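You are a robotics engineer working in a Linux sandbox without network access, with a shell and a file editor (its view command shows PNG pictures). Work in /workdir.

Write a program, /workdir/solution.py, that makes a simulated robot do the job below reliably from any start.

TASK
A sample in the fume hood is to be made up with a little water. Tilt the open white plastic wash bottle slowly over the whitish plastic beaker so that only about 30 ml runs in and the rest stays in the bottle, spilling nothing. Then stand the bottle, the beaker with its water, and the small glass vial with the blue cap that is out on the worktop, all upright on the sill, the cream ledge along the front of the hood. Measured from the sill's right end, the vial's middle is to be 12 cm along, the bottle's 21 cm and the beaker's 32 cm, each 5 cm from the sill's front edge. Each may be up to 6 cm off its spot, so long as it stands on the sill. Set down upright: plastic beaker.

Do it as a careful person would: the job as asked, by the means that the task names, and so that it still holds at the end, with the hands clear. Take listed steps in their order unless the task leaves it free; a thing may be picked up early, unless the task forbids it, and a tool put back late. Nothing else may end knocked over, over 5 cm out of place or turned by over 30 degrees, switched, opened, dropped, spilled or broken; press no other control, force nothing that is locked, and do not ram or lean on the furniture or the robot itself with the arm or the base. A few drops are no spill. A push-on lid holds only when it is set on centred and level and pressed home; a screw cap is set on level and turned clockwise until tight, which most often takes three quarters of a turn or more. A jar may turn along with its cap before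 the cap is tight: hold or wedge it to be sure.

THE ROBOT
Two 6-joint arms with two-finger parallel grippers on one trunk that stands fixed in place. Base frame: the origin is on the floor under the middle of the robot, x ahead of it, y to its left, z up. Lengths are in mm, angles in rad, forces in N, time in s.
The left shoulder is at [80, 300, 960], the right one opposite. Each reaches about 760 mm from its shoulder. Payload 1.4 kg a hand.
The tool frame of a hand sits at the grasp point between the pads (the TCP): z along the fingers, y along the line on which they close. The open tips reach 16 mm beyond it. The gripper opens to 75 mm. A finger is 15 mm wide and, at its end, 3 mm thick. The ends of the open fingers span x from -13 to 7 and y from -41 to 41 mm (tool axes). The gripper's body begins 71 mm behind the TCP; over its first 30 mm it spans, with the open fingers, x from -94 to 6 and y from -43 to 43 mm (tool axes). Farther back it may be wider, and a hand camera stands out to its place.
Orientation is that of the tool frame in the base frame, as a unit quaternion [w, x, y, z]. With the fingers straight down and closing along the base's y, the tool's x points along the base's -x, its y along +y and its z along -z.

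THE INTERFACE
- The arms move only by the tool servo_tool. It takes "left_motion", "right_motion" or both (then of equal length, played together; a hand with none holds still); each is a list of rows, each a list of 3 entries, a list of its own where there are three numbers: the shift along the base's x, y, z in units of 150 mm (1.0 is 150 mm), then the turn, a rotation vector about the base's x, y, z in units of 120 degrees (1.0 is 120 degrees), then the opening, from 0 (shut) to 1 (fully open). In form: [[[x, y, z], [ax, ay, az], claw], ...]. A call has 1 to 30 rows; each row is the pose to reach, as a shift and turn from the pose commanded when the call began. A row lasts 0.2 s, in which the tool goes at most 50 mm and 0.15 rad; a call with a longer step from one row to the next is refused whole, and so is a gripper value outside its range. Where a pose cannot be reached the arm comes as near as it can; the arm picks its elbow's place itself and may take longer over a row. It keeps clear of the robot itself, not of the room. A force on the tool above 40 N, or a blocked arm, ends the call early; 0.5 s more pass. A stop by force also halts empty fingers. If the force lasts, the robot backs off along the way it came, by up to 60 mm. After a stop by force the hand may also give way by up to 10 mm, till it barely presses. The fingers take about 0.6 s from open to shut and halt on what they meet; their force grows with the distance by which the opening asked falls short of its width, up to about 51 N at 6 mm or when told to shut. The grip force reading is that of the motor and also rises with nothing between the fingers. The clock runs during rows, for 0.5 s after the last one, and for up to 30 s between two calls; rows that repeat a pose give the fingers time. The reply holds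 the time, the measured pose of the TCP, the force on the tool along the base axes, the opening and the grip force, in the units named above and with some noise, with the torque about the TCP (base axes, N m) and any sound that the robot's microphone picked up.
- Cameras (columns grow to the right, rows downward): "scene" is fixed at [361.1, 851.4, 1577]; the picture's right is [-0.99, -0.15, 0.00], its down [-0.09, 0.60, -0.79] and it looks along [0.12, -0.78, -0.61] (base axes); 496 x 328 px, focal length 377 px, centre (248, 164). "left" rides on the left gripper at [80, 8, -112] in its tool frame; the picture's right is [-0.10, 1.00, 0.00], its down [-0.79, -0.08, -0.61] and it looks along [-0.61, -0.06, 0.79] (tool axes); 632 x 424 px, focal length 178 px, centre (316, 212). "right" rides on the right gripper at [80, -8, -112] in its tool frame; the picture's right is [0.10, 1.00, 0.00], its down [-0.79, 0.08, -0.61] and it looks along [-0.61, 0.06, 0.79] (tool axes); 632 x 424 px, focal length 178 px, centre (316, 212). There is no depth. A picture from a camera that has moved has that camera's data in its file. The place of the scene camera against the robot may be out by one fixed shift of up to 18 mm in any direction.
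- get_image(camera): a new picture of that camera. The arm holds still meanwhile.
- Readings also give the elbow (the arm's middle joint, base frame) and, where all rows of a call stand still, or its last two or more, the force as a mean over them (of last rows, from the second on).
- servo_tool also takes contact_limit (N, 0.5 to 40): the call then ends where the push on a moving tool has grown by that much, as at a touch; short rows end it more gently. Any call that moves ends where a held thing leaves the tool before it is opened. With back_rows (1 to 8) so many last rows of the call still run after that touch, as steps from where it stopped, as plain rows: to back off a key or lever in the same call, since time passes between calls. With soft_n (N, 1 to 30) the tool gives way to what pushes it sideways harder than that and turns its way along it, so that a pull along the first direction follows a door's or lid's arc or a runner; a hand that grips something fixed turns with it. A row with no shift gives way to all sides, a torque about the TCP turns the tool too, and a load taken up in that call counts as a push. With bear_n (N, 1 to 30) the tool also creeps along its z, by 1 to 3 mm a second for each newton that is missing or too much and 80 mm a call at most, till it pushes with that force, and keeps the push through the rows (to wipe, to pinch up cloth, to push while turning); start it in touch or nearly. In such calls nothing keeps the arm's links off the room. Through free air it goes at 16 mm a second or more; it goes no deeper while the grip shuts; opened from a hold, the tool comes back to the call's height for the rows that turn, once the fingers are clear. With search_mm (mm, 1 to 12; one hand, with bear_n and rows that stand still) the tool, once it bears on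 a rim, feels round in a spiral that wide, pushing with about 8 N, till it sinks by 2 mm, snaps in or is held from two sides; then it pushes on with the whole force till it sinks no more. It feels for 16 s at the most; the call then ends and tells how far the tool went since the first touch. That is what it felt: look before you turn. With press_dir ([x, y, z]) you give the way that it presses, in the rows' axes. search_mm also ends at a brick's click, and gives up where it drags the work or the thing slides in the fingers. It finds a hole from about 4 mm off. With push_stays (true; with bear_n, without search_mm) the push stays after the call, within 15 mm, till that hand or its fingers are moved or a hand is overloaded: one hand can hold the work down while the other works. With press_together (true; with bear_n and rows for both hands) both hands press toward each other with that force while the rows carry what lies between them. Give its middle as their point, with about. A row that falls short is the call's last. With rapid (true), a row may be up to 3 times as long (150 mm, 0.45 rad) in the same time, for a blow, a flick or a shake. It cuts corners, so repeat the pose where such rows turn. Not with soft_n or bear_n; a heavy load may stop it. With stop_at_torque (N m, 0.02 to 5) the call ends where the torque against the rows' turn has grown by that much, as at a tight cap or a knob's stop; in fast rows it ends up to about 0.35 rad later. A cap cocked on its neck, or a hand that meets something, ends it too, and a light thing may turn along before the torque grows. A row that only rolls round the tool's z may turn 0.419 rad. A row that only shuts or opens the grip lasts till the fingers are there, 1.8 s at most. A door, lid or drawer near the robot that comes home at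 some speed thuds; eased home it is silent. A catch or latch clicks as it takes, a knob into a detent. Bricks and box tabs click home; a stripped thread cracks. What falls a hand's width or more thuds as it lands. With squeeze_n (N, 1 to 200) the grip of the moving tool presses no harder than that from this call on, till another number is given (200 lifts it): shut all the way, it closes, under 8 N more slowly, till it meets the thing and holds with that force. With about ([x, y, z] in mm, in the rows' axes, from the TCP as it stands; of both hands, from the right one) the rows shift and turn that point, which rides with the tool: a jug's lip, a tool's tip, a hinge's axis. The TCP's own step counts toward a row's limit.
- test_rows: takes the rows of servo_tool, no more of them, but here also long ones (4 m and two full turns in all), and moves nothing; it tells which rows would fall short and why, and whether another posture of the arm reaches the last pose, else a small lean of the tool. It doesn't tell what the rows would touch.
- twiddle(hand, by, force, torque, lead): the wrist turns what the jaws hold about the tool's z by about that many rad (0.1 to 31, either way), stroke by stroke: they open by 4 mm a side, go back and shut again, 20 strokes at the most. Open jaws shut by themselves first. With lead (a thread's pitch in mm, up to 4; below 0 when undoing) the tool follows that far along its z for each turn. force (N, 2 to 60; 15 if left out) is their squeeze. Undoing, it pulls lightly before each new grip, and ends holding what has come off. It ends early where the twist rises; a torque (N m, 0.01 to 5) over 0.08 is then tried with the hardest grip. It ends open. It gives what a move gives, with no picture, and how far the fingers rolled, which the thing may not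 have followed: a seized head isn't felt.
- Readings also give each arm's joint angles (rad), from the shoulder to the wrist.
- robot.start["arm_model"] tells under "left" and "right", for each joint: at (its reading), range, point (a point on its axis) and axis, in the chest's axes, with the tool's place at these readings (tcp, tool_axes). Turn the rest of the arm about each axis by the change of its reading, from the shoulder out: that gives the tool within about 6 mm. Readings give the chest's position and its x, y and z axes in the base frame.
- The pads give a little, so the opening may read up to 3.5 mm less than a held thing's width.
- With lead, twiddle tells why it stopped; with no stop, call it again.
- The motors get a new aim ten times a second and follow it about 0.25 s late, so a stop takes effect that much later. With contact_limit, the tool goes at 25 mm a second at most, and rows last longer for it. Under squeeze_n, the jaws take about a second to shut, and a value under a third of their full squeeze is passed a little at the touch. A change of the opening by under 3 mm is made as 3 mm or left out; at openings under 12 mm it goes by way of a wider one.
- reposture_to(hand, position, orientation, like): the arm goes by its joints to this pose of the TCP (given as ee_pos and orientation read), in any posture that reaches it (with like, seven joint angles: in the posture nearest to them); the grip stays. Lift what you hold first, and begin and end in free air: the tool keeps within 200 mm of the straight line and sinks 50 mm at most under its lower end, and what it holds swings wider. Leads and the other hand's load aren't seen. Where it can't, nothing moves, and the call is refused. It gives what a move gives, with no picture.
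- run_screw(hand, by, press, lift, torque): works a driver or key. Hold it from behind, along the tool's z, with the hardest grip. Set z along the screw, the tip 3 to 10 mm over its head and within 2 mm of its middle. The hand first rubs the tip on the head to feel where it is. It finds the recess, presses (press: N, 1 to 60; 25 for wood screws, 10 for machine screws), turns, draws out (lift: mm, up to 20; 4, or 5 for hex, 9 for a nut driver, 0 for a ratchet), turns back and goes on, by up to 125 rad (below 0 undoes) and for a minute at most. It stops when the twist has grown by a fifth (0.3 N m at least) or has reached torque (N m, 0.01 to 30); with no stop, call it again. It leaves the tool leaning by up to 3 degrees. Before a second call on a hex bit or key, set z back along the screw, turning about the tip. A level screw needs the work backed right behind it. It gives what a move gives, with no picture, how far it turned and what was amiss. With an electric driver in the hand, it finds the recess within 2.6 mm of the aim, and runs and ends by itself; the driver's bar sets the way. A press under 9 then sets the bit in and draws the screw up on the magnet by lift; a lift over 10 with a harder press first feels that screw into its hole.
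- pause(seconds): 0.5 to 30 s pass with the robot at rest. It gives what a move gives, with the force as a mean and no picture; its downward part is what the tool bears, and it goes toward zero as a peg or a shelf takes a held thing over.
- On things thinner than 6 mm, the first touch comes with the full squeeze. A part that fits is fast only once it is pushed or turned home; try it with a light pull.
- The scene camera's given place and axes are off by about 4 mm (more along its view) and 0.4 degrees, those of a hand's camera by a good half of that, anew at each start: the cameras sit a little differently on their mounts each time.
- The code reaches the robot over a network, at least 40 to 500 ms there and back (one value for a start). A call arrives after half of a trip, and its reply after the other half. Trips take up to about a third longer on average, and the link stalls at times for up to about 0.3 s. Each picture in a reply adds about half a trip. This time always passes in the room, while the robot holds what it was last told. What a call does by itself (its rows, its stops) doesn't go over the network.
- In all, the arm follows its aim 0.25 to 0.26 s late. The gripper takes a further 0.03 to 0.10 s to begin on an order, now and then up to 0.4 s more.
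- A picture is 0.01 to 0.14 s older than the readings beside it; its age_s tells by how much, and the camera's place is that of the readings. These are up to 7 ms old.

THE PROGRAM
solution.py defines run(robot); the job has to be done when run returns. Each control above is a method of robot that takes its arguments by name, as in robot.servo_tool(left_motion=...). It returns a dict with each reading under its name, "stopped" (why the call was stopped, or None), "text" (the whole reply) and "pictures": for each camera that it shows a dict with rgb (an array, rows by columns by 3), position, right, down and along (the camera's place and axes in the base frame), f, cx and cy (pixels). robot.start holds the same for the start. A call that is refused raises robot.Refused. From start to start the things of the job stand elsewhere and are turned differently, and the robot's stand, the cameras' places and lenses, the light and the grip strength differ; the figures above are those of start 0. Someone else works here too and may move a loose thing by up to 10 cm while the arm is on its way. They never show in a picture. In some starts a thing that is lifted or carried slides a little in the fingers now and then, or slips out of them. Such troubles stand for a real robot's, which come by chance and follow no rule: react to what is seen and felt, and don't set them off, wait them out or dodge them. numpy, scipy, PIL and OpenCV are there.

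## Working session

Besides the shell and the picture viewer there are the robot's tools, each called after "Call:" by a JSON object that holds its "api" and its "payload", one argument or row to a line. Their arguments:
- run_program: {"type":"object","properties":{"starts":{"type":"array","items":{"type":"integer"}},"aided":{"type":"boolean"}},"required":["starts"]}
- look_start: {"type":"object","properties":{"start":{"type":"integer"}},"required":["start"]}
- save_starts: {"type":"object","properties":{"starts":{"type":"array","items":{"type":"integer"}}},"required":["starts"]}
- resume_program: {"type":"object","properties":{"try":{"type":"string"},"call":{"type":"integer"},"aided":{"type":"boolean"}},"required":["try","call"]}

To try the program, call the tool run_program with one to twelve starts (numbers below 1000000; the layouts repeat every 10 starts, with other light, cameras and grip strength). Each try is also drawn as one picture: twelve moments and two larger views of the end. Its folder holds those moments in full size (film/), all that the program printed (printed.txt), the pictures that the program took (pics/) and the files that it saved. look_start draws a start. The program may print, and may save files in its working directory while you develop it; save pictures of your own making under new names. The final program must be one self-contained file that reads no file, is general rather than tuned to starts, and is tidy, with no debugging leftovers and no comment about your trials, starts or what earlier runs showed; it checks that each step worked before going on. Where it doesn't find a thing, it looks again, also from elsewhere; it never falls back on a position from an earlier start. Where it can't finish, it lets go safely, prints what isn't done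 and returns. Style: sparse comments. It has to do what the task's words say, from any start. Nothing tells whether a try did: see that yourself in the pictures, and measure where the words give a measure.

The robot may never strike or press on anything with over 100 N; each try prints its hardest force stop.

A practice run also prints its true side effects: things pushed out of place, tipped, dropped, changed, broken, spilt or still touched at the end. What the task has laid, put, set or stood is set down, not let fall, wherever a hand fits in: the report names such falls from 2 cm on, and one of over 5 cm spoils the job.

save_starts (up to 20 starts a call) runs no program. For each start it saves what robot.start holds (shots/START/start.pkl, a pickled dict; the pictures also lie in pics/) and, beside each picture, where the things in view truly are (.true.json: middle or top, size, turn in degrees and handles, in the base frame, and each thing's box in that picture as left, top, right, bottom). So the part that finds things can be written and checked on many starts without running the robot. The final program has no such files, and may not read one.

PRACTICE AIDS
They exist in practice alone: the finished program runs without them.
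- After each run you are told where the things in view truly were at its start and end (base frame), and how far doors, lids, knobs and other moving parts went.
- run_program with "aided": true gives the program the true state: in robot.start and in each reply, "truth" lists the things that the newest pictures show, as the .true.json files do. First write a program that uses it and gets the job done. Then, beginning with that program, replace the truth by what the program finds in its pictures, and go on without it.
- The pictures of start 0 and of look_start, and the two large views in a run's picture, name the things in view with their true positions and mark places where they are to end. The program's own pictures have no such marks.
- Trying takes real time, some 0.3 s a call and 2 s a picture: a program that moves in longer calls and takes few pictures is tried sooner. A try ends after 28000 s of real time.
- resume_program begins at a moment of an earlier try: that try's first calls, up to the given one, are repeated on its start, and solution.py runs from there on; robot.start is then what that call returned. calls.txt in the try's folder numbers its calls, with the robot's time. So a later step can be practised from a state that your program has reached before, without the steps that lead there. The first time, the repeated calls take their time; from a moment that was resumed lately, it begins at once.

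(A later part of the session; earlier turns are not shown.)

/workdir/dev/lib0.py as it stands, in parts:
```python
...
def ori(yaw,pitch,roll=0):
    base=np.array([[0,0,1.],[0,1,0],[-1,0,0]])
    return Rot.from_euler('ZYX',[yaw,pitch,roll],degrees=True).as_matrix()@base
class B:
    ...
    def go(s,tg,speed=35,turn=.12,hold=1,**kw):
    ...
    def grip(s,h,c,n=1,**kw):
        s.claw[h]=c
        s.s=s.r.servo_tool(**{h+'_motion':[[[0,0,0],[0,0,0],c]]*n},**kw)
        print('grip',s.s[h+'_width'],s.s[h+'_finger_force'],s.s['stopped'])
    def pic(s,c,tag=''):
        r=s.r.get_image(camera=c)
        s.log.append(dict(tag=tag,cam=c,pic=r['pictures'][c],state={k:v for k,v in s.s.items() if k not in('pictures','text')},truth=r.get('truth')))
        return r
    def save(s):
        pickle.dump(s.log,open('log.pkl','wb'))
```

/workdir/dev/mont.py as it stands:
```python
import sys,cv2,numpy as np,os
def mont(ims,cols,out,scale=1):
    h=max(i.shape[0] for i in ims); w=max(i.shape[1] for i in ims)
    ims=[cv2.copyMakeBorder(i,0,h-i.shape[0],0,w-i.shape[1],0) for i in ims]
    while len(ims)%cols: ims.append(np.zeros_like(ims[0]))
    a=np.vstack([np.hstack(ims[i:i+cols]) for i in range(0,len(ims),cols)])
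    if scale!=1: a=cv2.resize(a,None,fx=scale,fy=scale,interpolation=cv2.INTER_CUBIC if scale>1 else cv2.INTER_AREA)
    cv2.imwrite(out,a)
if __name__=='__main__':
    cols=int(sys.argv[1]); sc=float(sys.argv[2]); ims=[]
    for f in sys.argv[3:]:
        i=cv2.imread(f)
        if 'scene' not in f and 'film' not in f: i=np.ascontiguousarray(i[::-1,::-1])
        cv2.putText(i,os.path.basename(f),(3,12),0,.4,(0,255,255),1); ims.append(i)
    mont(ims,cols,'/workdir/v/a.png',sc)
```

View /workdir/v/a.png

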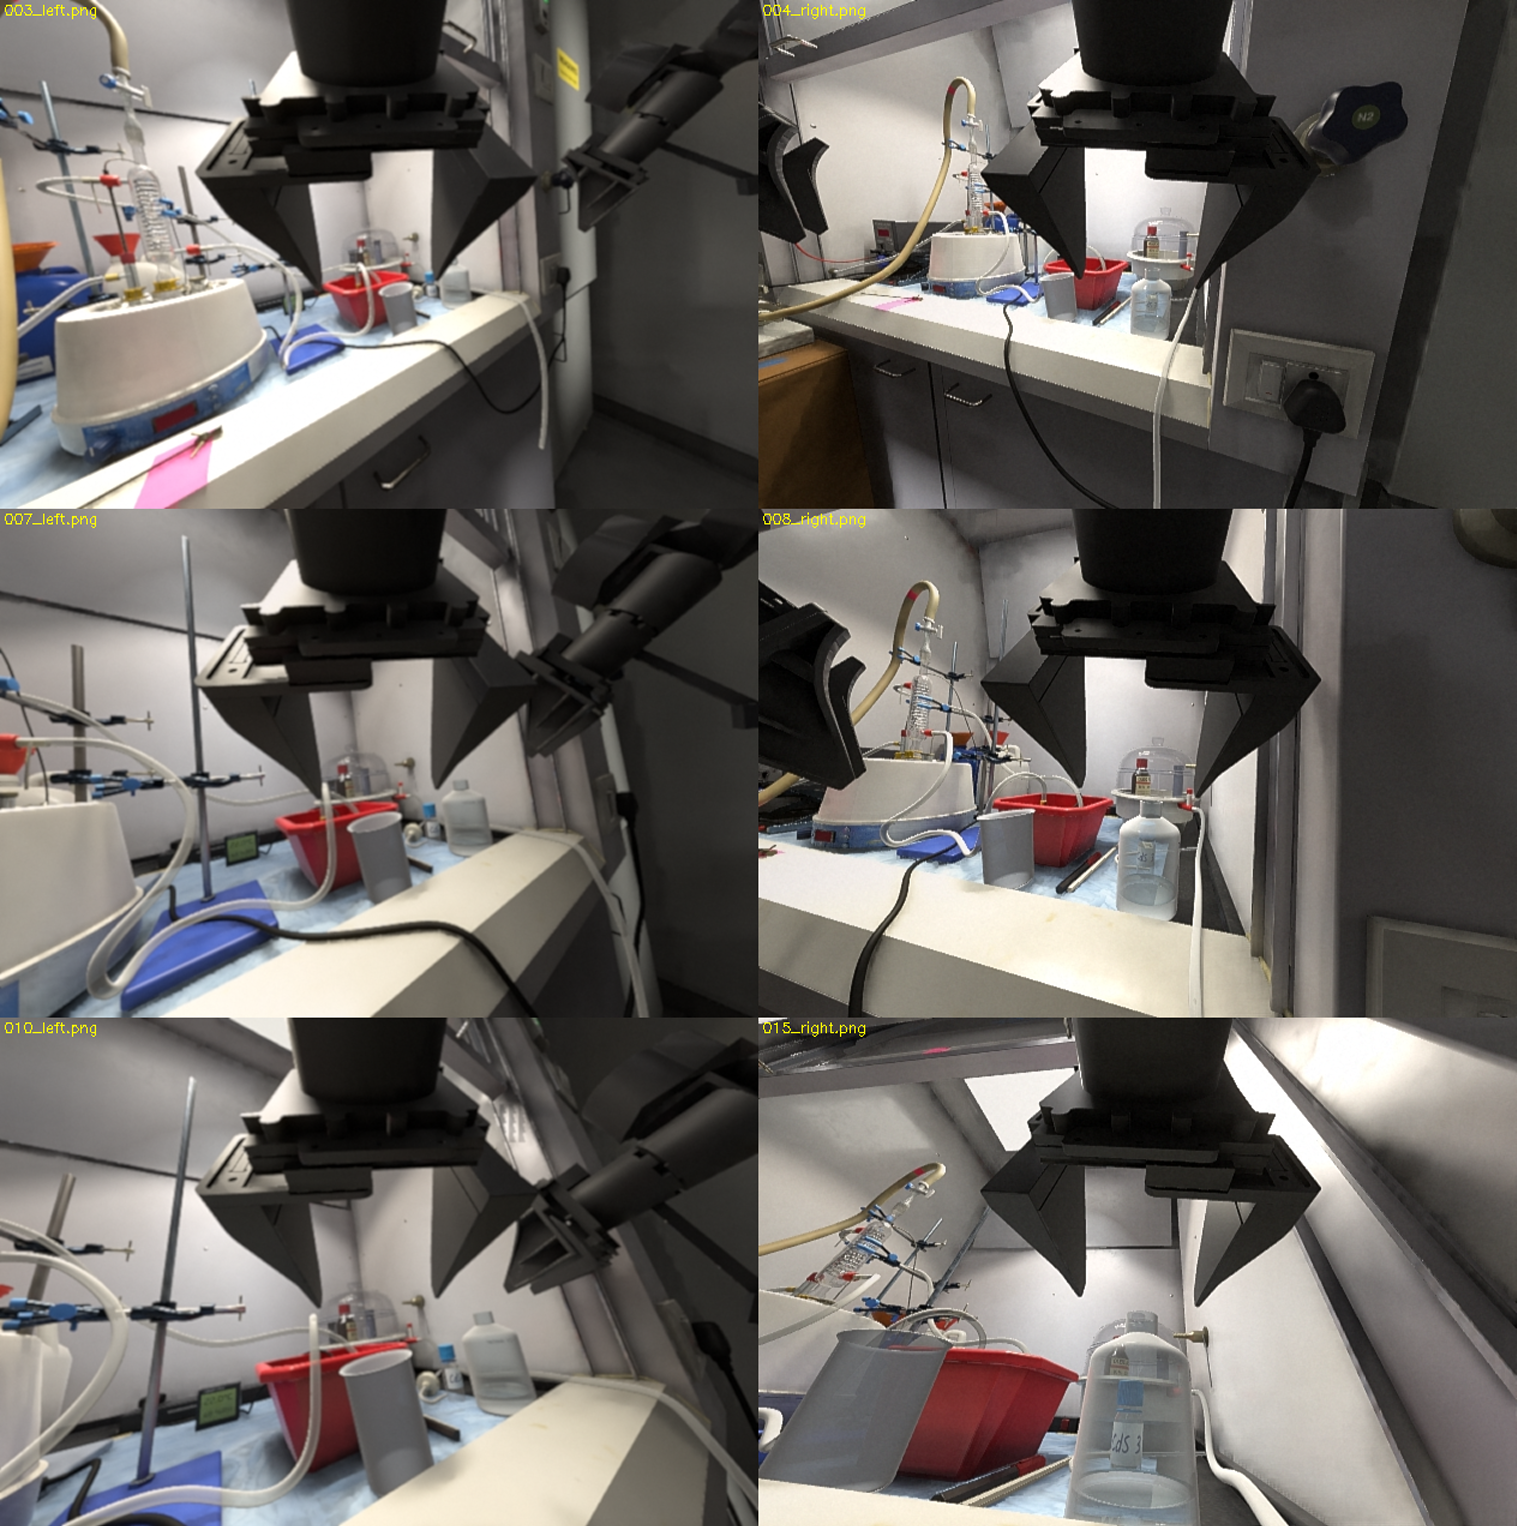

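```bash
cd /workdir; python3 - <<'E'
import cv2,numpy as np,pickle,sys
sys.path.insert(0,'dev')
from mont import mont
L=pickle.load(open('runs/002_start0/log.pkl','rb'))
seen={}
for l in L:
    for t in l['truth']: seen[t['name']]=t
for n in ['blue cap','red marker','white stirring rod','spout cap','red cooling bath','water pump','plastic beaker','wash bottle']: print(seen[n])
print(list(seen))
def crop(f,x0,y0,w,h,s):
    i=cv2.imread('runs/002_start0/pics/'+f)[::-1,::-1]
    return cv2.resize(i[y0:y0+h,x0:x0+w],None,fx=s,fy=s,interpolation=cv2.INTER_CUBIC)
mont([crop('008_right.png',160,220,250,140,3),crop('011_right.png',140,220,250,140,3),crop('017_right.png',170,220,375,204,2),crop('015_right.png',0,220,375,204,2)],2,'v/a.png')
E
```

```text
{'name': 'blue cap', 'centre': [720.0, -140.0, 969.0], 'size': [25.0, 25.0, 21.0], 'yaw': -90.0, 'tilt': 0, 'foot_top_z': [959.0, 980.0]}
{'name': 'red marker', 'centre': [697.0, -45.0, 903.0], 'size': [14.0, 118.0, 14.0], 'yaw': -92.0, 'tilt': 9, 'foot_top_z': [895.0, 912.0]}
{'name': 'white stirring rod', 'centre': [748.0, -59.0, 900.0], 'size': [8.0, 205.0, 8.0], 'yaw': -93.0, 'tilt': 45, 'foot_top_z': [895.0, 906.0]}
{'name': 'spout cap', 'centre': [781.0, -154.0, 910.0], 'size': [50.0, 39.0, 171.0], 'yaw': 31.0, 'tilt': 90, 'foot_top_z': [878.0, 941.0]}
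{'name': 'red cooling bath', 'centre': [762.0, 43.0, 947.0], 'size': [182.0, 170.0, 101.0], 'yaw': -90.0, 'tilt': 0, 'foot_top_z': [896.0, 997.0]}
{'name': 'water pump', 'centre': [757.0, 61.0, 946.0], 'size': [45.0, 40.0, 92.0], 'yaw': -90.0, 'tilt': 0, 'foot_top_z': [900.0, 992.0]}
{'name': 'plastic beaker', 'centre': [637.0, 36.0, 946.0], 'size': [68.0, 65.0, 94.0], 'yaw': -90.0, 'tilt': 7, 'foot_top_z': [895.0, 998.0]}
{'name': 'wash bottle', 'centre': [648.0, -154.0, 960.0], 'size': [74.0, 74.0, 126.0], 'yaw': -90.0, 'tilt': 0, 'foot_top_z': [896.0, 1023.0]}
['wash bottle', 'plastic beaker', 'hood sill', 'sample vial', 'nitrogen knob', 'mantle socket switch', 'mantle plug', 'pink sill note', 'steel cannula', 'water feed hose', 'mantle plus key', 'desiccator tube', 'mantle minus key', 'mantle heat key', 'mantle cord', 'blue cap', 'red marker', 'blue retort stand', 'side clamp screw', 'red cooling bath', 'water pump', 'spout cap', 'white stirring rod']
```

View /workdir/v/a.png

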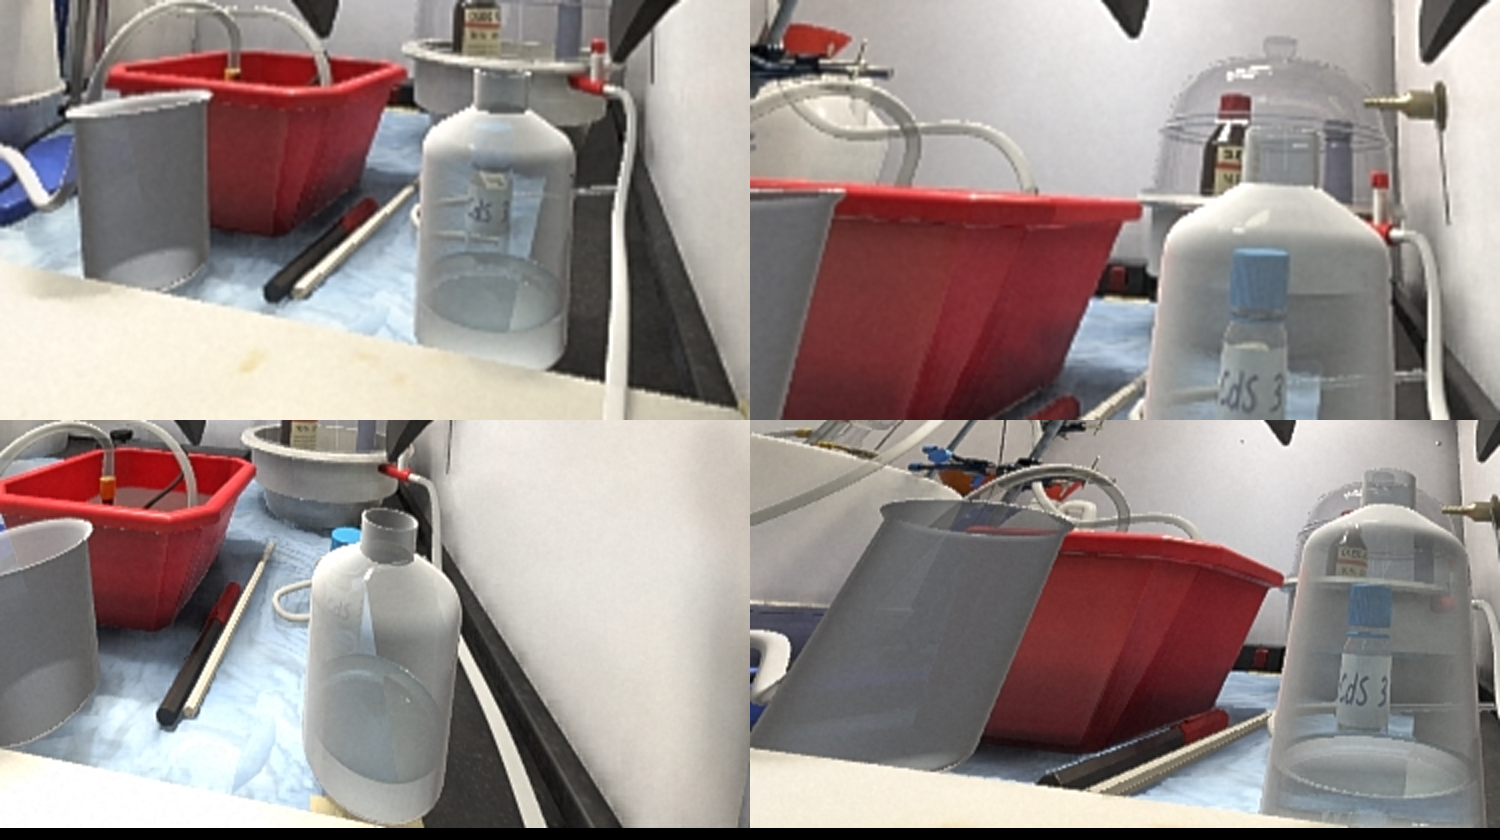

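```bash
cd /workdir; cat > dev/geo.py <<'E'
import numpy as np, cv2
from scipy.spatial.transform import Rotation as Rot
from scipy.optimize import least_squares
from scipy.ndimage import map_coordinates
def unit(v): return v/np.linalg.norm(v,axis=-1,keepdims=True)
class View:
    def __init__(s,p):
        s.rgb=np.asarray(p['rgb']); s.C=np.array(p['position'],float)
        s.R=np.array([p['right'],p['down'],p['along']],float); s.f=p['f']; s.c=np.array([p['cx'],p['cy']])-.5
    def px(s,X):
        d=(np.asarray(X)-s.C)@s.R.T
        return s.c+s.f*d[...,:2]/np.maximum(d[...,2:],1)
    def ray(s,uv):
        uv=np.asarray(uv,float); d=np.concatenate([(uv-s.c)/s.f,np.ones(uv.shape[:-1]+(1,))],-1)
        return unit(d@s.R)
def frame(v,P,a):
    d=v.C-P; h=d@a; e1=d-h*a; D=np.linalg.norm(e1); e1=e1/D
    return e1,np.cross(a,e1),D,h
def side(v,P,a,r1,z1,r2,z2,n):
    e1,e2,D,h=frame(v,P,a); t=(np.arange(n)+.5)/n; r=r1+(r2-r1)*t; z=z1+(z2-z1)*t
    c=(r-(r2-r1)/(z2-z1)*(z-h))/D
    if abs(c[0])>=1: return []
    s=np.sqrt(1-c*c)
    return [P+z[:,None]*a+r[:,None]*(c[:,None]*e1+k*s[:,None]*e2) for k in(1,-1)]
def ring(v,P,a,r,z,a0=-180,a1=180,n=40):
    e1,e2,D,h=frame(v,P,a); t=np.radians(np.linspace(a0,a1,n))
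    return P+z*a+r*(np.cos(t)[:,None]*e1+np.sin(t)[:,None]*e2)
def draw(v,curves,box=None,s=6,flip=True,col=(0,255,0)):
    uv=[v.px(c) for c in curves]; al=np.vstack(uv)
    if box is None: box=np.r_[al.min(0)-8,al.max(0)+8]
    x0,y0,x1,y1=box
    M=np.array([[s,0,-s*x0],[0,s,-s*y0]],float)
    im=cv2.warpAffine(np.ascontiguousarray(v.rgb[...,::-1]),M,(int((x1-x0)*s),int((y1-y0)*s)),flags=cv2.INTER_CUBIC)
    for p in al: cv2.circle(im,(int(round((p[0]-x0)*s)),int(round((p[1]-y0)*s))),1,col,-1)
    return np.ascontiguousarray(im[::-1,::-1]) if flip else im
E
cat > dev/t1.py <<'E'
import sys,pickle; sys.path.insert(0,'dev')
from geo import *; from mont import mont
L=pickle.load(open('runs/002_start0/log.pkl','rb'))
for i,l in enumerate(L): print(i,l['cam'],l['pic']['position'])
prof=[(37,2),(37,90),(33,97),(13,109),(12.3,109.1),(12.3,127)]
out=[]
for i in [4,6,9,10]:
    v=View(L[i]['pic']); P=np.array([648,-154,896.]); a=np.array([0,0,1.])
    cs=[]
    for (r1,z1),(r2,z2) in zip(prof,prof[1:]): cs+=side(v,P,a,r1,z1,r2,z2,8)
    cs+=[ring(v,P,a,12.3,127),ring(v,P,a,37,0,-90,90)]
    out.append(draw(v,cs,s=5))
mont(out,4,'v/a.png')
E
python3 dev/t1.py
```

```text
0 left [ 286.8  297.3 1102. ]
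1 right [ 270.7 -240.6 1107.2]
2 scene [ 361.1  851.4 1577. ]
3 left [ 400.6  188.2 1039. ]
4 right [ 382.5 -195.3 1058.7]
5 left [ 451.1  152.7 1010.7]
6 right [ 448.4 -175.5  998.2]
7 scene [ 361.1  851.4 1577. ]
8 left [ 312.2  272.  1050.2]
9 right [ 472.9 -171.9  954.6]
10 right [ 463.2 -125.4 1094. ]
11 right [ 463.  -122.9 1091.5]
12 scene [ 361.1  851.4 1577. ]
```

View /workdir/v/a.png

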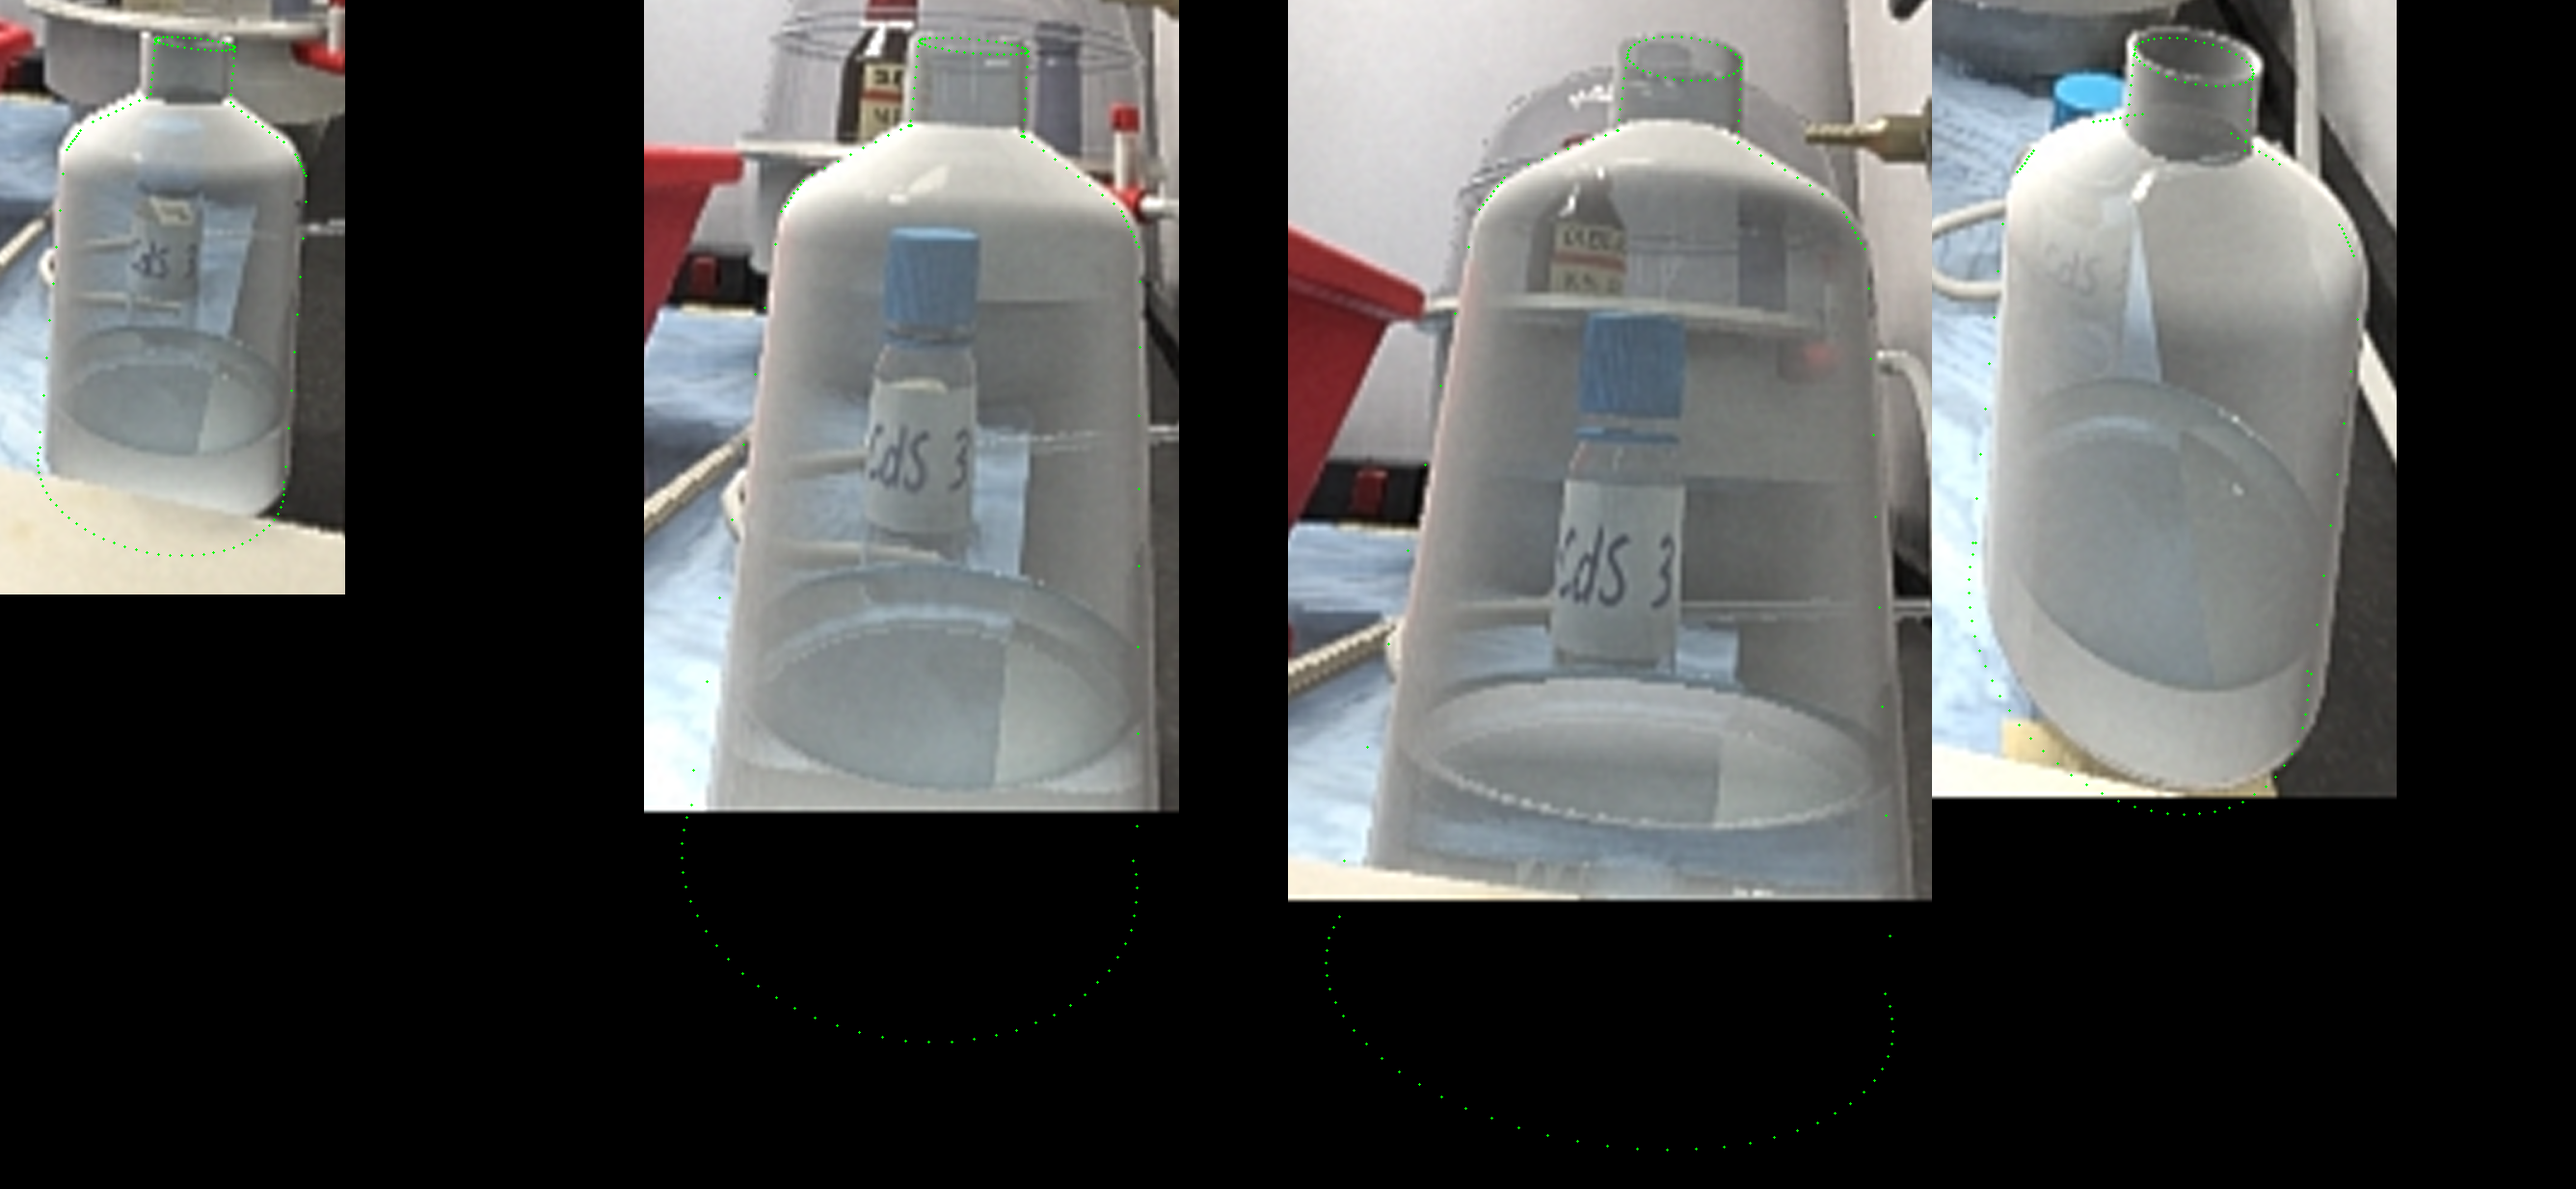

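```bash
cd /workdir; cat > dev/fit.py <<'E'
import numpy as np, cv2
from scipy.spatial.transform import Rotation as Rot
from scipy.optimize import least_squares
UP=np.array([0,0,1.])
def unit(v): return v/np.maximum(np.linalg.norm(v,axis=-1,keepdims=True),1e-9)
def sample(img,uv):
    sh=uv.shape[:-1]; m=uv.reshape(-1,2).astype(np.float32); n=len(m)
    m=np.vstack([m,np.zeros((-n%1024,2),np.float32)]).reshape(-1,1024,2)
    o=cv2.remap(img,m,None,cv2.INTER_LINEAR,borderMode=cv2.BORDER_CONSTANT)
    return o.reshape((-1,)+img.shape[2:])[:n].reshape(sh+img.shape[2:])
class View:
    def __init__(s,p):
        s.rgb=np.asarray(p['rgb']); s.C=np.array(p['position'],float)
        s.R=np.array([p['right'],p['down'],p['along']],float); s.f=p['f']; s.c=np.array([p['cx'],p['cy']])-.5
        s.img=cv2.GaussianBlur(s.rgb.astype(np.float32),(0,0),.7)
        gx=cv2.Scharr(s.img,-1,1,0)/32; gy=cv2.Scharr(s.img,-1,0,1)/32
        xx,yy,xy=(gx*gx).mean(2),(gy*gy).mean(2),(gx*gy).mean(2)
        s.J=np.dstack([xx,yy,xy])
        s.edge=np.dstack([xx-yy,2*xy])/(xx+yy+6)[...,None]
    def px(s,X):
        d=(np.asarray(X)-s.C)@s.R.T
        return s.c+s.f*d[...,:2]/np.maximum(d[...,2:],1)
    def ray(s,uv):
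        uv=np.asarray(uv,float); d=np.concatenate([(uv-s.c)/s.f,np.ones(uv.shape[:-1]+(1,))],-1)
        return unit(d@s.R)
class Shape:
    def __init__(s,sides,rings):
        rows=[]
        for r1,z1,r2,z2,n in sides:
            for t in (np.arange(n)+.5)/n:
                for k in (1,-1): rows.append((r1+(r2-r1)*t,z1+(z2-z1)*t,(r2-r1)/(z2-z1),k,0))
        for r,z,a0,a1,n in rings:
            for t in (np.arange(n)+.5)/n: rows.append((r,z,0,0,np.radians(a0+(a1-a0)*t)))
        s.r,s.z,s.slope,s.side,s.az=np.array(rows).T
    def outline(s,v,P,a):
        P=np.asarray(P,float)[...,None,:]; d=v.C-P; h=d@a; e1=d-h[...,None]*a
        D=np.linalg.norm(e1,axis=-1); e1=e1/D[...,None]; e2=np.cross(a,e1)
        c=(s.r-s.slope*(s.z-h))/D; ok=(s.side==0)|(np.abs(c)<.9)
        az=np.where(s.side==0,s.az,s.side*np.arccos(np.clip(c,-1,1)))[...,None]
        out=np.cos(az)*e1+np.sin(az)*e2
        X=P+s.z[:,None]*a+s.r[:,None]*out
        T=np.where(s.side[:,None]==0,np.cross(a,out),a+s.slope[:,None]*out)
        uv=v.px(X); t=unit(v.px(X+.2*T)-uv)
        H,W=v.rgb.shape[:2]
        ok=ok&(uv[...,0]>2)&(uv[...,0]<W-3)&(uv[...,1]>2)&(uv[...,1]<H-3)
        return uv,np.stack([t[...,1],-t[...,0]],-1),ok,X
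def match(edge,uv,n):
    e=sample(edge,uv)
    return e[...,0]*(n[...,0]**2-n[...,1]**2)+e[...,1]*2*n[...,0]*n[...,1]
def edges(v,uv,n,w):
    o=np.arange(-w,w+.01,.25); J=sample(v.J,uv[:,None]+o[:,None]*n[:,None])
    nx,ny=n[:,:1],n[:,1:]
    en=J[...,0]*nx*nx+J[...,1]*ny*ny+2*J[...,2]*nx*ny; tot=J[...,0]+J[...,1]
    g=np.sqrt(np.maximum(en-4*(tot-en),0))
    pk=np.zeros_like(g,bool); pk[:,1:-1]=(g[:,1:-1]>=g[:,:-2])&(g[:,1:-1]>g[:,2:])
    sc=pk*g/(g+4)*np.exp(-.5*(o/(.7*w))**2); i=sc.argmax(1); k=np.arange(len(i))
    near=np.abs(o-o[i,None])<=1; ww=near*np.maximum(g-.6*g[k,i][:,None],0)+1e-9*near
    return (ww*o).sum(1)/ww.sum(1),np.where(sc[k,i]>0,g[k,i]/(g[k,i]+4),0)
def draw(v,uvs,box=None,s=4,flip=True,cols=((0,255,0),(0,0,255),(255,0,255),(0,255,255))):
    al=np.vstack(uvs)
    if box is None: box=np.r_[np.maximum(al.min(0)-8,0),np.minimum(al.max(0)+8,v.rgb.shape[1::-1])]
    x0,y0,x1,y1=box
    M=np.array([[s,0,-s*x0],[0,s,-s*y0]],float)
    im=cv2.warpAffine(np.ascontiguousarray(v.rgb[...,::-1]),M,(int((x1-x0)*s),int((y1-y0)*s)),flags=cv2.INTER_CUBIC)
    for j,u in enumerate(uvs):
        for p in u: cv2.circle(im,(int(round((p[0]-x0)*s)),int(round((p[1]-y0)*s))),1,cols[j%len(cols)],-1)
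    return np.ascontiguousarray(im[::-1,::-1]) if flip else im
E
cat > dev/t2.py <<'E'
import sys,pickle; sys.path.insert(0,'dev')
from fit import *; from mont import mont
np.set_printoptions(precision=2,suppress=True,linewidth=150)
L=pickle.load(open('runs/002_start0/log.pkl','rb'))
def bottle(p):
    rn,zn,r1,z1,z2,rb,rf=p
    return Shape([(rb,25,37,z2-3,14),(37,z2,r1,z1,3),(r1-1,z1+.5,rn+1,zn-.5,8),(rn,zn+2,rn,126,6)],[(rn,127,-180,180,20),(rf,0,-60,60,6)])
def beaker(p):
    rb,rt,rr,H=p
    return Shape([(rb,6,rt,H-6,14)],[(rr,H,-180,180,40),(rb,0,-70,70,10)])
def calib(mk,p0,P0,idx,ps):
    vs=[View(L[i]['pic']) for i in idx]; n=len(p0)
    x=np.r_[p0,np.zeros(5*len(vs))]
    def pose(x,j):
        y=x[n+5*j:n+5*j+5]; a=unit(np.array([y[3]/100,y[4]/100,1])); return P0+y[:3]+80*(UP-a),a
    for w in (6,5,4,3,2,2,1.5,1.5):
        obs=[]
        for j,v in enumerate(vs):
            uv,nn,ok,X=mk(x[:n]).outline(v,*pose(x,j)); o,wt=edges(v,uv,nn,w); obs.append((uv+o[:,None]*nn,nn,wt*ok))
        def res(x):
            S=mk(x[:n]); r=[((S.outline(v,*pose(x,j))[0]-obs[j][0])*obs[j][1]).sum(1)*obs[j][2] for j,v in enumerate(vs)]
            return np.r_[np.concatenate(r),(x[:n]-p0)/ps*(4 if w>3 else 1),x[n:]/20]
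        x=least_squares(res,x,loss='cauchy',f_scale=w/5).x
    print(x[:n]); print(x[n:].reshape(-1,5))
    return [draw(v,[(lambda o:o[0][o[2]])(mk(x[:n]).outline(v,*pose(x,j)))],s=3) for j,v in enumerate(vs)]
a=calib(bottle,np.array([13.5,109,33,97,90,37,35]),np.array([648,-154,896.]),[4,6,9,10,5],5)
b=calib(beaker,np.array([30,31,33,99.]),np.array([638,36,896.]),[4,6,9,10,5],5)
mont(a+b,5,'v/a.png',.7)
E
python3 dev/t2.py
```

```text
[ 13.63 109.21  33.4   96.58  90.76  36.24  34.09]
[[ 6.72  0.62  2.36 12.34  2.82]
 [-2.29 -0.74  0.62  4.62  4.83]
 [-3.47 -0.79 -0.89  2.67  4.34]
 [-1.21 -1.06  3.11  0.87  3.24]
 [-0.45 -5.35 -9.73  5.74  2.43]]
[31.02 31.33 36.72 96.74]
[[ 9.49 19.09  0.17 -1.87 10.58]
 [ 1.61 11.12 -2.96 -6.81  9.44]
 [-3.1  -4.29  2.47 -1.   -4.04]
 [-5.93  6.93 -1.39 -9.49  7.94]
 [-4.67  3.88  2.05 -0.32 -2.05]]
```

View /workdir/v/a.png

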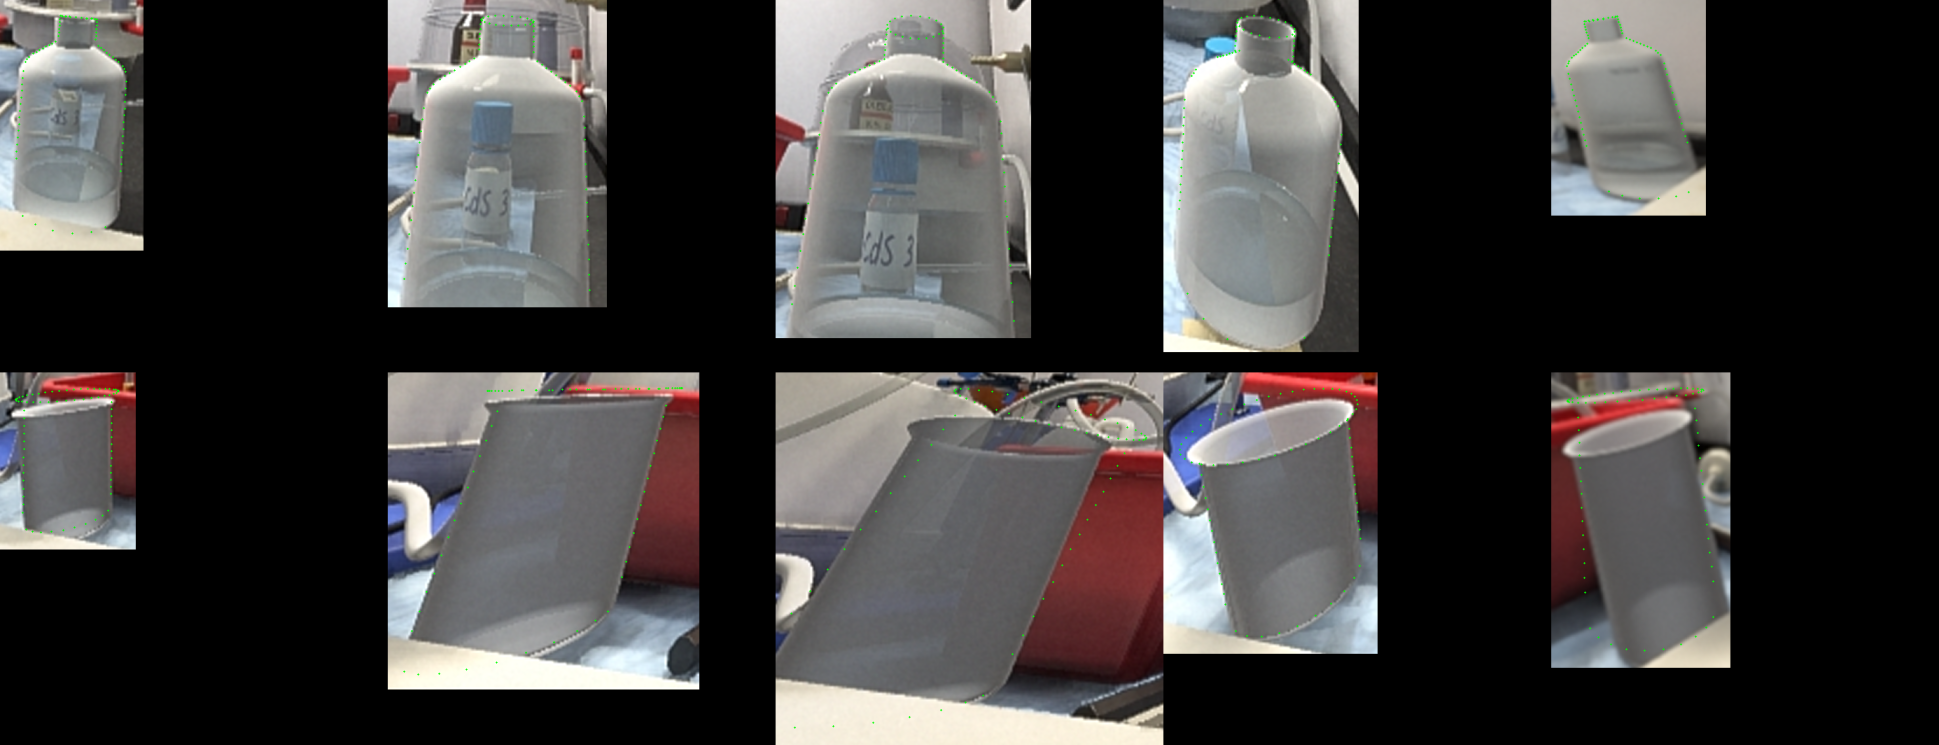

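```bash
cd /workdir; python3 - <<'E'
s=open('dev/t2.py').read()
s=s[:s.index("a=calib(bottle")]
s=s.replace("def calib(mk,p0,P0,idx,ps):","def calib(mk,p0,P0,idx,ps,init=None):").replace("    def pose(x,j)","    if init is not None: x[n:]=np.ravel(init)\n    def pose(x,j)")
s+='''
e=np.array([-10,4.7])
init=[[-4,3,2,3+e[0],4+e[1]],[-4,2,1,4+e[0],4.5+e[1]],[-4,2,0,2.7+e[0],4.3+e[1]],[-4,2,1,-9.5,8],[-4,-3,-8,4+e[0],2+e[1]],[-4,-3,-8,4+e[0],2+e[1]]]
b=calib(beaker,np.array([29,30,33,93.]),np.array([637,36,899.5]),[4,6,9,10,5,3],5,init)
mont(b,6,'v/a.png',.8)
'''
open('dev/t3.py','w').write(s)
E
python3 dev/t3.py
```

```text
[29.83 31.19 34.77 92.45]
[[ -1.02  10.04   3.45  -3.34  10.98]
 [ -4.57   4.41  -3.79  -7.3   11.05]
 [ -5.8    2.55   2.04 -10.76   5.2 ]
 [ -5.55   6.3   -4.55  -3.82  14.25]
 [ -1.06   8.52  -2.95   3.87  15.01]
 [ -3.51   6.86 -14.25   1.51  16.58]]
```

View /workdir/v/a.png

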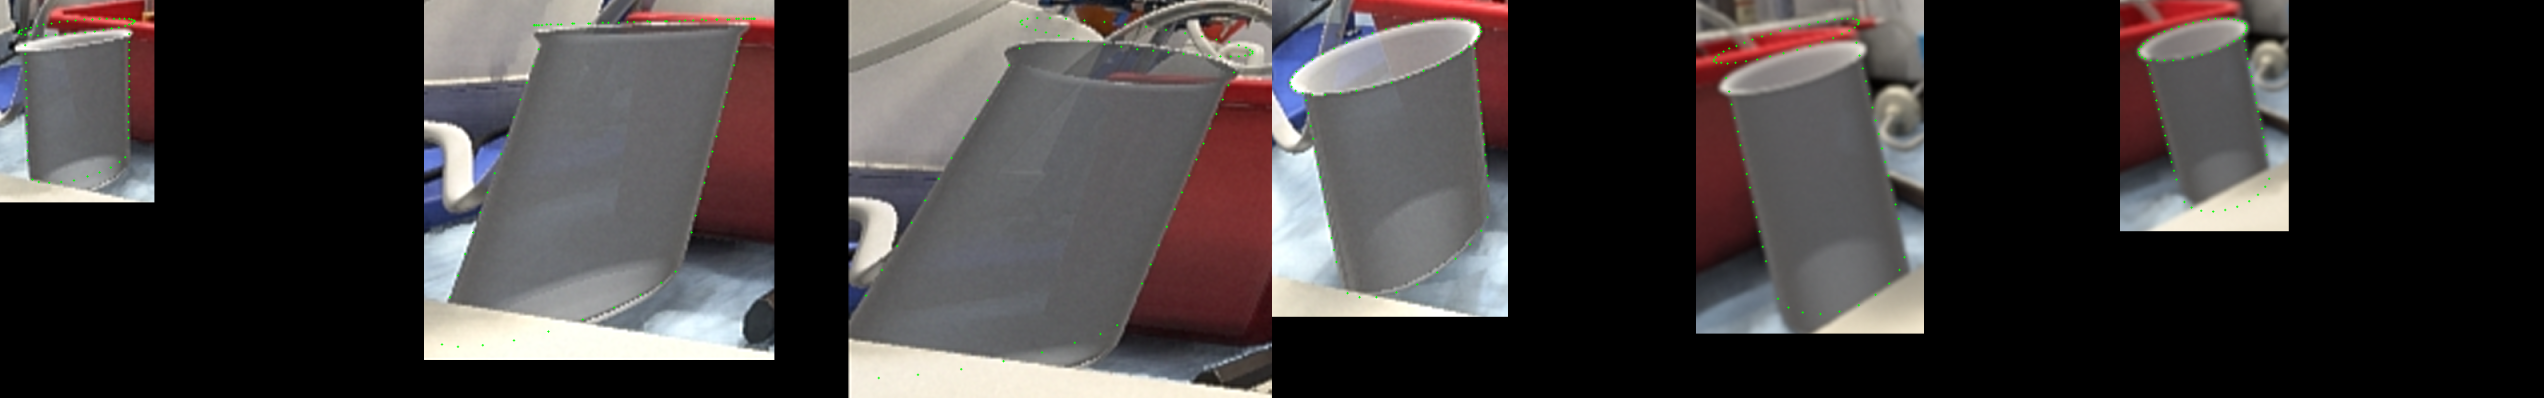

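```bash
cd /workdir; python3 - <<'E'
s=open('dev/t3.py').read()
s=s[:s.index("e=np.array([-10")]
s+='''
from scipy.optimize import differential_evolution
idx=[4,6,9,10,5,3]; init=[]
S=beaker([29,30,33,85.])
for i in idx:
    v=View(L[i]['pic']); E=cv2.GaussianBlur(v.edge,(0,0),.8)
    def f(y):
        a=unit(np.array([y[3]/100,y[4]/100,1])); uv,n,ok,X=S.outline(v,np.array([637,36,899.5])+y[:3]+80*(UP-a),a)
        return -(match(E,uv,n)*ok).mean()
    r=differential_evolution(f,[(-20,20),(-15,15),(-20,10),(-15,15),(-10,20)],seed=1,popsize=25,maxiter=100,tol=1e-3); print(r.x,r.fun); init.append(r.x)
b=calib(beaker,np.array([29,30,33,85.]),np.array([637,36,899.5]),idx,5,init)
mont(b,6,'v/a.png',.8)
'''
s=s.replace("(6,5,4,3,2,2,1.5,1.5)","(3,2,2,1.5,1.5)")
open('dev/t3.py','w').write(s)
E
python3 dev/t3.py
```

```text
[-12.17   0.93   4.38  -5.75  13.12] -0.722593577174163
[-10.12  -2.54   1.09  -5.88  11.28] -0.7442216964457523
[-5.49  3.62 -0.72 -5.02 15.5 ] -0.6440814973122194
[-12.66   0.1    6.99  -3.57  14.26] -0.8316686712111251
[-6.99 11.37 -6.06  0.1  17.12] -0.7811060797455359
[-8.25 11.42 -5.44 -1.59 18.33] -0.7467635190134017
[29.3  30.8  34.16 88.16]
[[-7.71  4.76  0.35 -4.88 13.43]
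 [-7.39  1.34 -1.57 -6.75 11.32]
 [-4.83  2.92 -4.05 -4.02 14.33]
 [-8.79  3.77  1.64 -3.66 14.34]
 [-4.16  9.07 -9.93  2.06 16.1 ]
 [-6.61  9.56 -9.17  1.41 16.77]]
```

View /workdir/v/a.png

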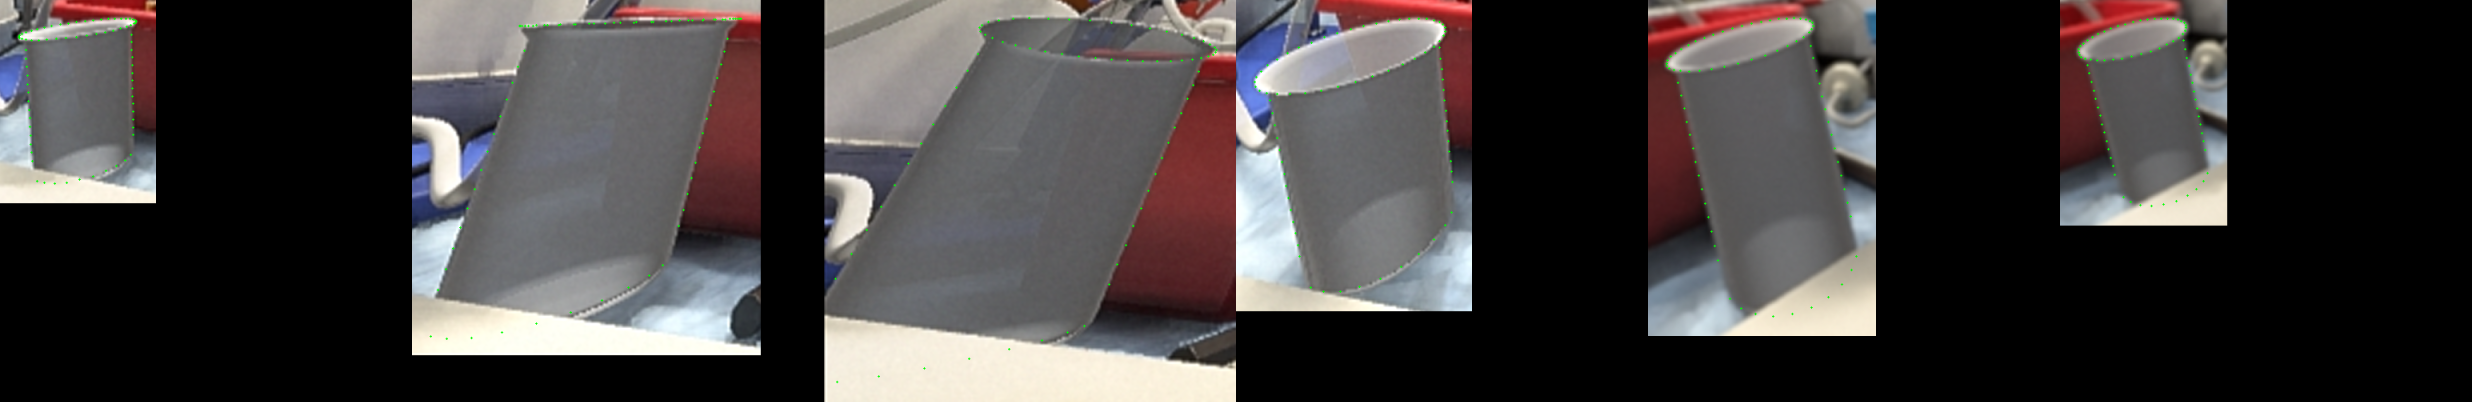

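```bash
cd /workdir; cat >> dev/fit.py <<'E'
BOTTLE=Shape([(36.5,25,37,88,14),(37,90.8,33.4,96.6,3),(32.4,97.1,14.6,108.7,8),(13.6,111,13.6,126,6)],[(13.6,127,-180,180,20),(34,0,-60,60,6)])
BEAKER=Shape([(29.3,6,30.8,82,14)],[(34,88,-180,180,40),(29.3,0,-70,70,10)])
def refine(v,S,P,a,ws=(5,3,2,1.5),piv=80):
    P0=np.array(P,float); e1=unit(np.cross(a,v.C-P0)); e2=np.cross(a,e1); a0=a; x=np.zeros(5)
    def pose(x):
        b=unit(a0+x[3]/100*e1+x[4]/100*e2); return P0+x[:3]+piv*(a0-b),b
    for w in ws:
        uv,n,ok,X=S.outline(v,*pose(x)); o,wt=edges(v,uv,n,w); q=uv+o[:,None]*n; wt=wt*ok
        x=least_squares(lambda x:np.r_[((S.outline(v,*pose(x))[0]-q)*n).sum(1)*wt,x[:3]/30,x[3:]/8],x,loss='cauchy',f_scale=w/4).x
    uv,n,ok,X=S.outline(v,*pose(x))
    return (*pose(x),match(v.edge,uv,n)[ok].mean())
def locate(v,S,P,a,span=15,step=2.):
    g=np.arange(-span,span+.1,step); ray=unit(P+60*a-v.C); e1=unit(np.cross(ray,a)); e2=np.cross(ray,e1)
    c=P+np.stack(np.meshgrid(g,g,[-12,0,12]),-1).reshape(-1,3)@np.array([e1,e2,ray])
    uv,n,ok,X=S.outline(v,c,a); sc=(match(cv2.GaussianBlur(v.edge,(0,0),1.2),uv,n)*ok).mean(1)
    return max((refine(v,S,c[i],a) for i in np.argsort(-sc)[:5]),key=lambda r:r[2])
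E
cat dev/lib0.py dev/fit.py > solution.py; cat >> solution.py <<'E'
np.set_printoptions(precision=3,suppress=True)
def run(robot):
    b=B(robot)
    pl,Rl=b.pose('left'); pr,Rr=b.pose('right')
    b.go({'left':([360,300,1000],Rl),'right':([300,-280,1000],Rr)})
    b.go({'left':([400,280,1060],ori(-30,45)),'right':([420,-200,1060],ori(12,40))})
    P=np.array([648,-154,896.]); a=UP; R=ori(12,32)
    for back in (120,65,58,55):
        G=P+68*a
        b.go({'right':(G-back*R[:,2],R)},speed=25,hold=2)
        v=View(b.pic('right','pre')['pictures']['right'])
        P,a,sc=locate(v,BOTTLE,P,a); p,T=b.pose('right'); print(P,a,sc,'in tool',(P+68*a-p)@T)
        R=Rot.from_rotvec(np.cross(UP,a)).as_matrix()@ori(12,32)
    G=P+68*a
    for back in (30,15,0):
        b.go({'right':(G-back*R[:,2],R)},speed=5,hold=2)
        v=View(b.pic('right','in')['pictures']['right'])
        P,a,sc=locate(v,BOTTLE,P,a,6); p,T=b.pose('right'); print(P,a,sc,'in tool',(P+68*a-p)@T)
        G=P+68*a
    b.grip('right',0,3,squeeze_n=25)
    b.pic('right','gripped')
    p,T=b.pose('right')
    b.go({'right':(p+[0,0,50],T)},speed=10,hold=2)
    v=View(b.pic('right','lifted')['pictures']['right']); b.pic('scene')
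    P,a,sc=locate(v,BOTTLE,P+[0,0,50],a,6); p,T=b.pose('right'); print(P,a,sc,'in tool',(P+68*a-p)@T)
    print(b.s['text'])
    b.save()
E
```

```text
(no output)
```

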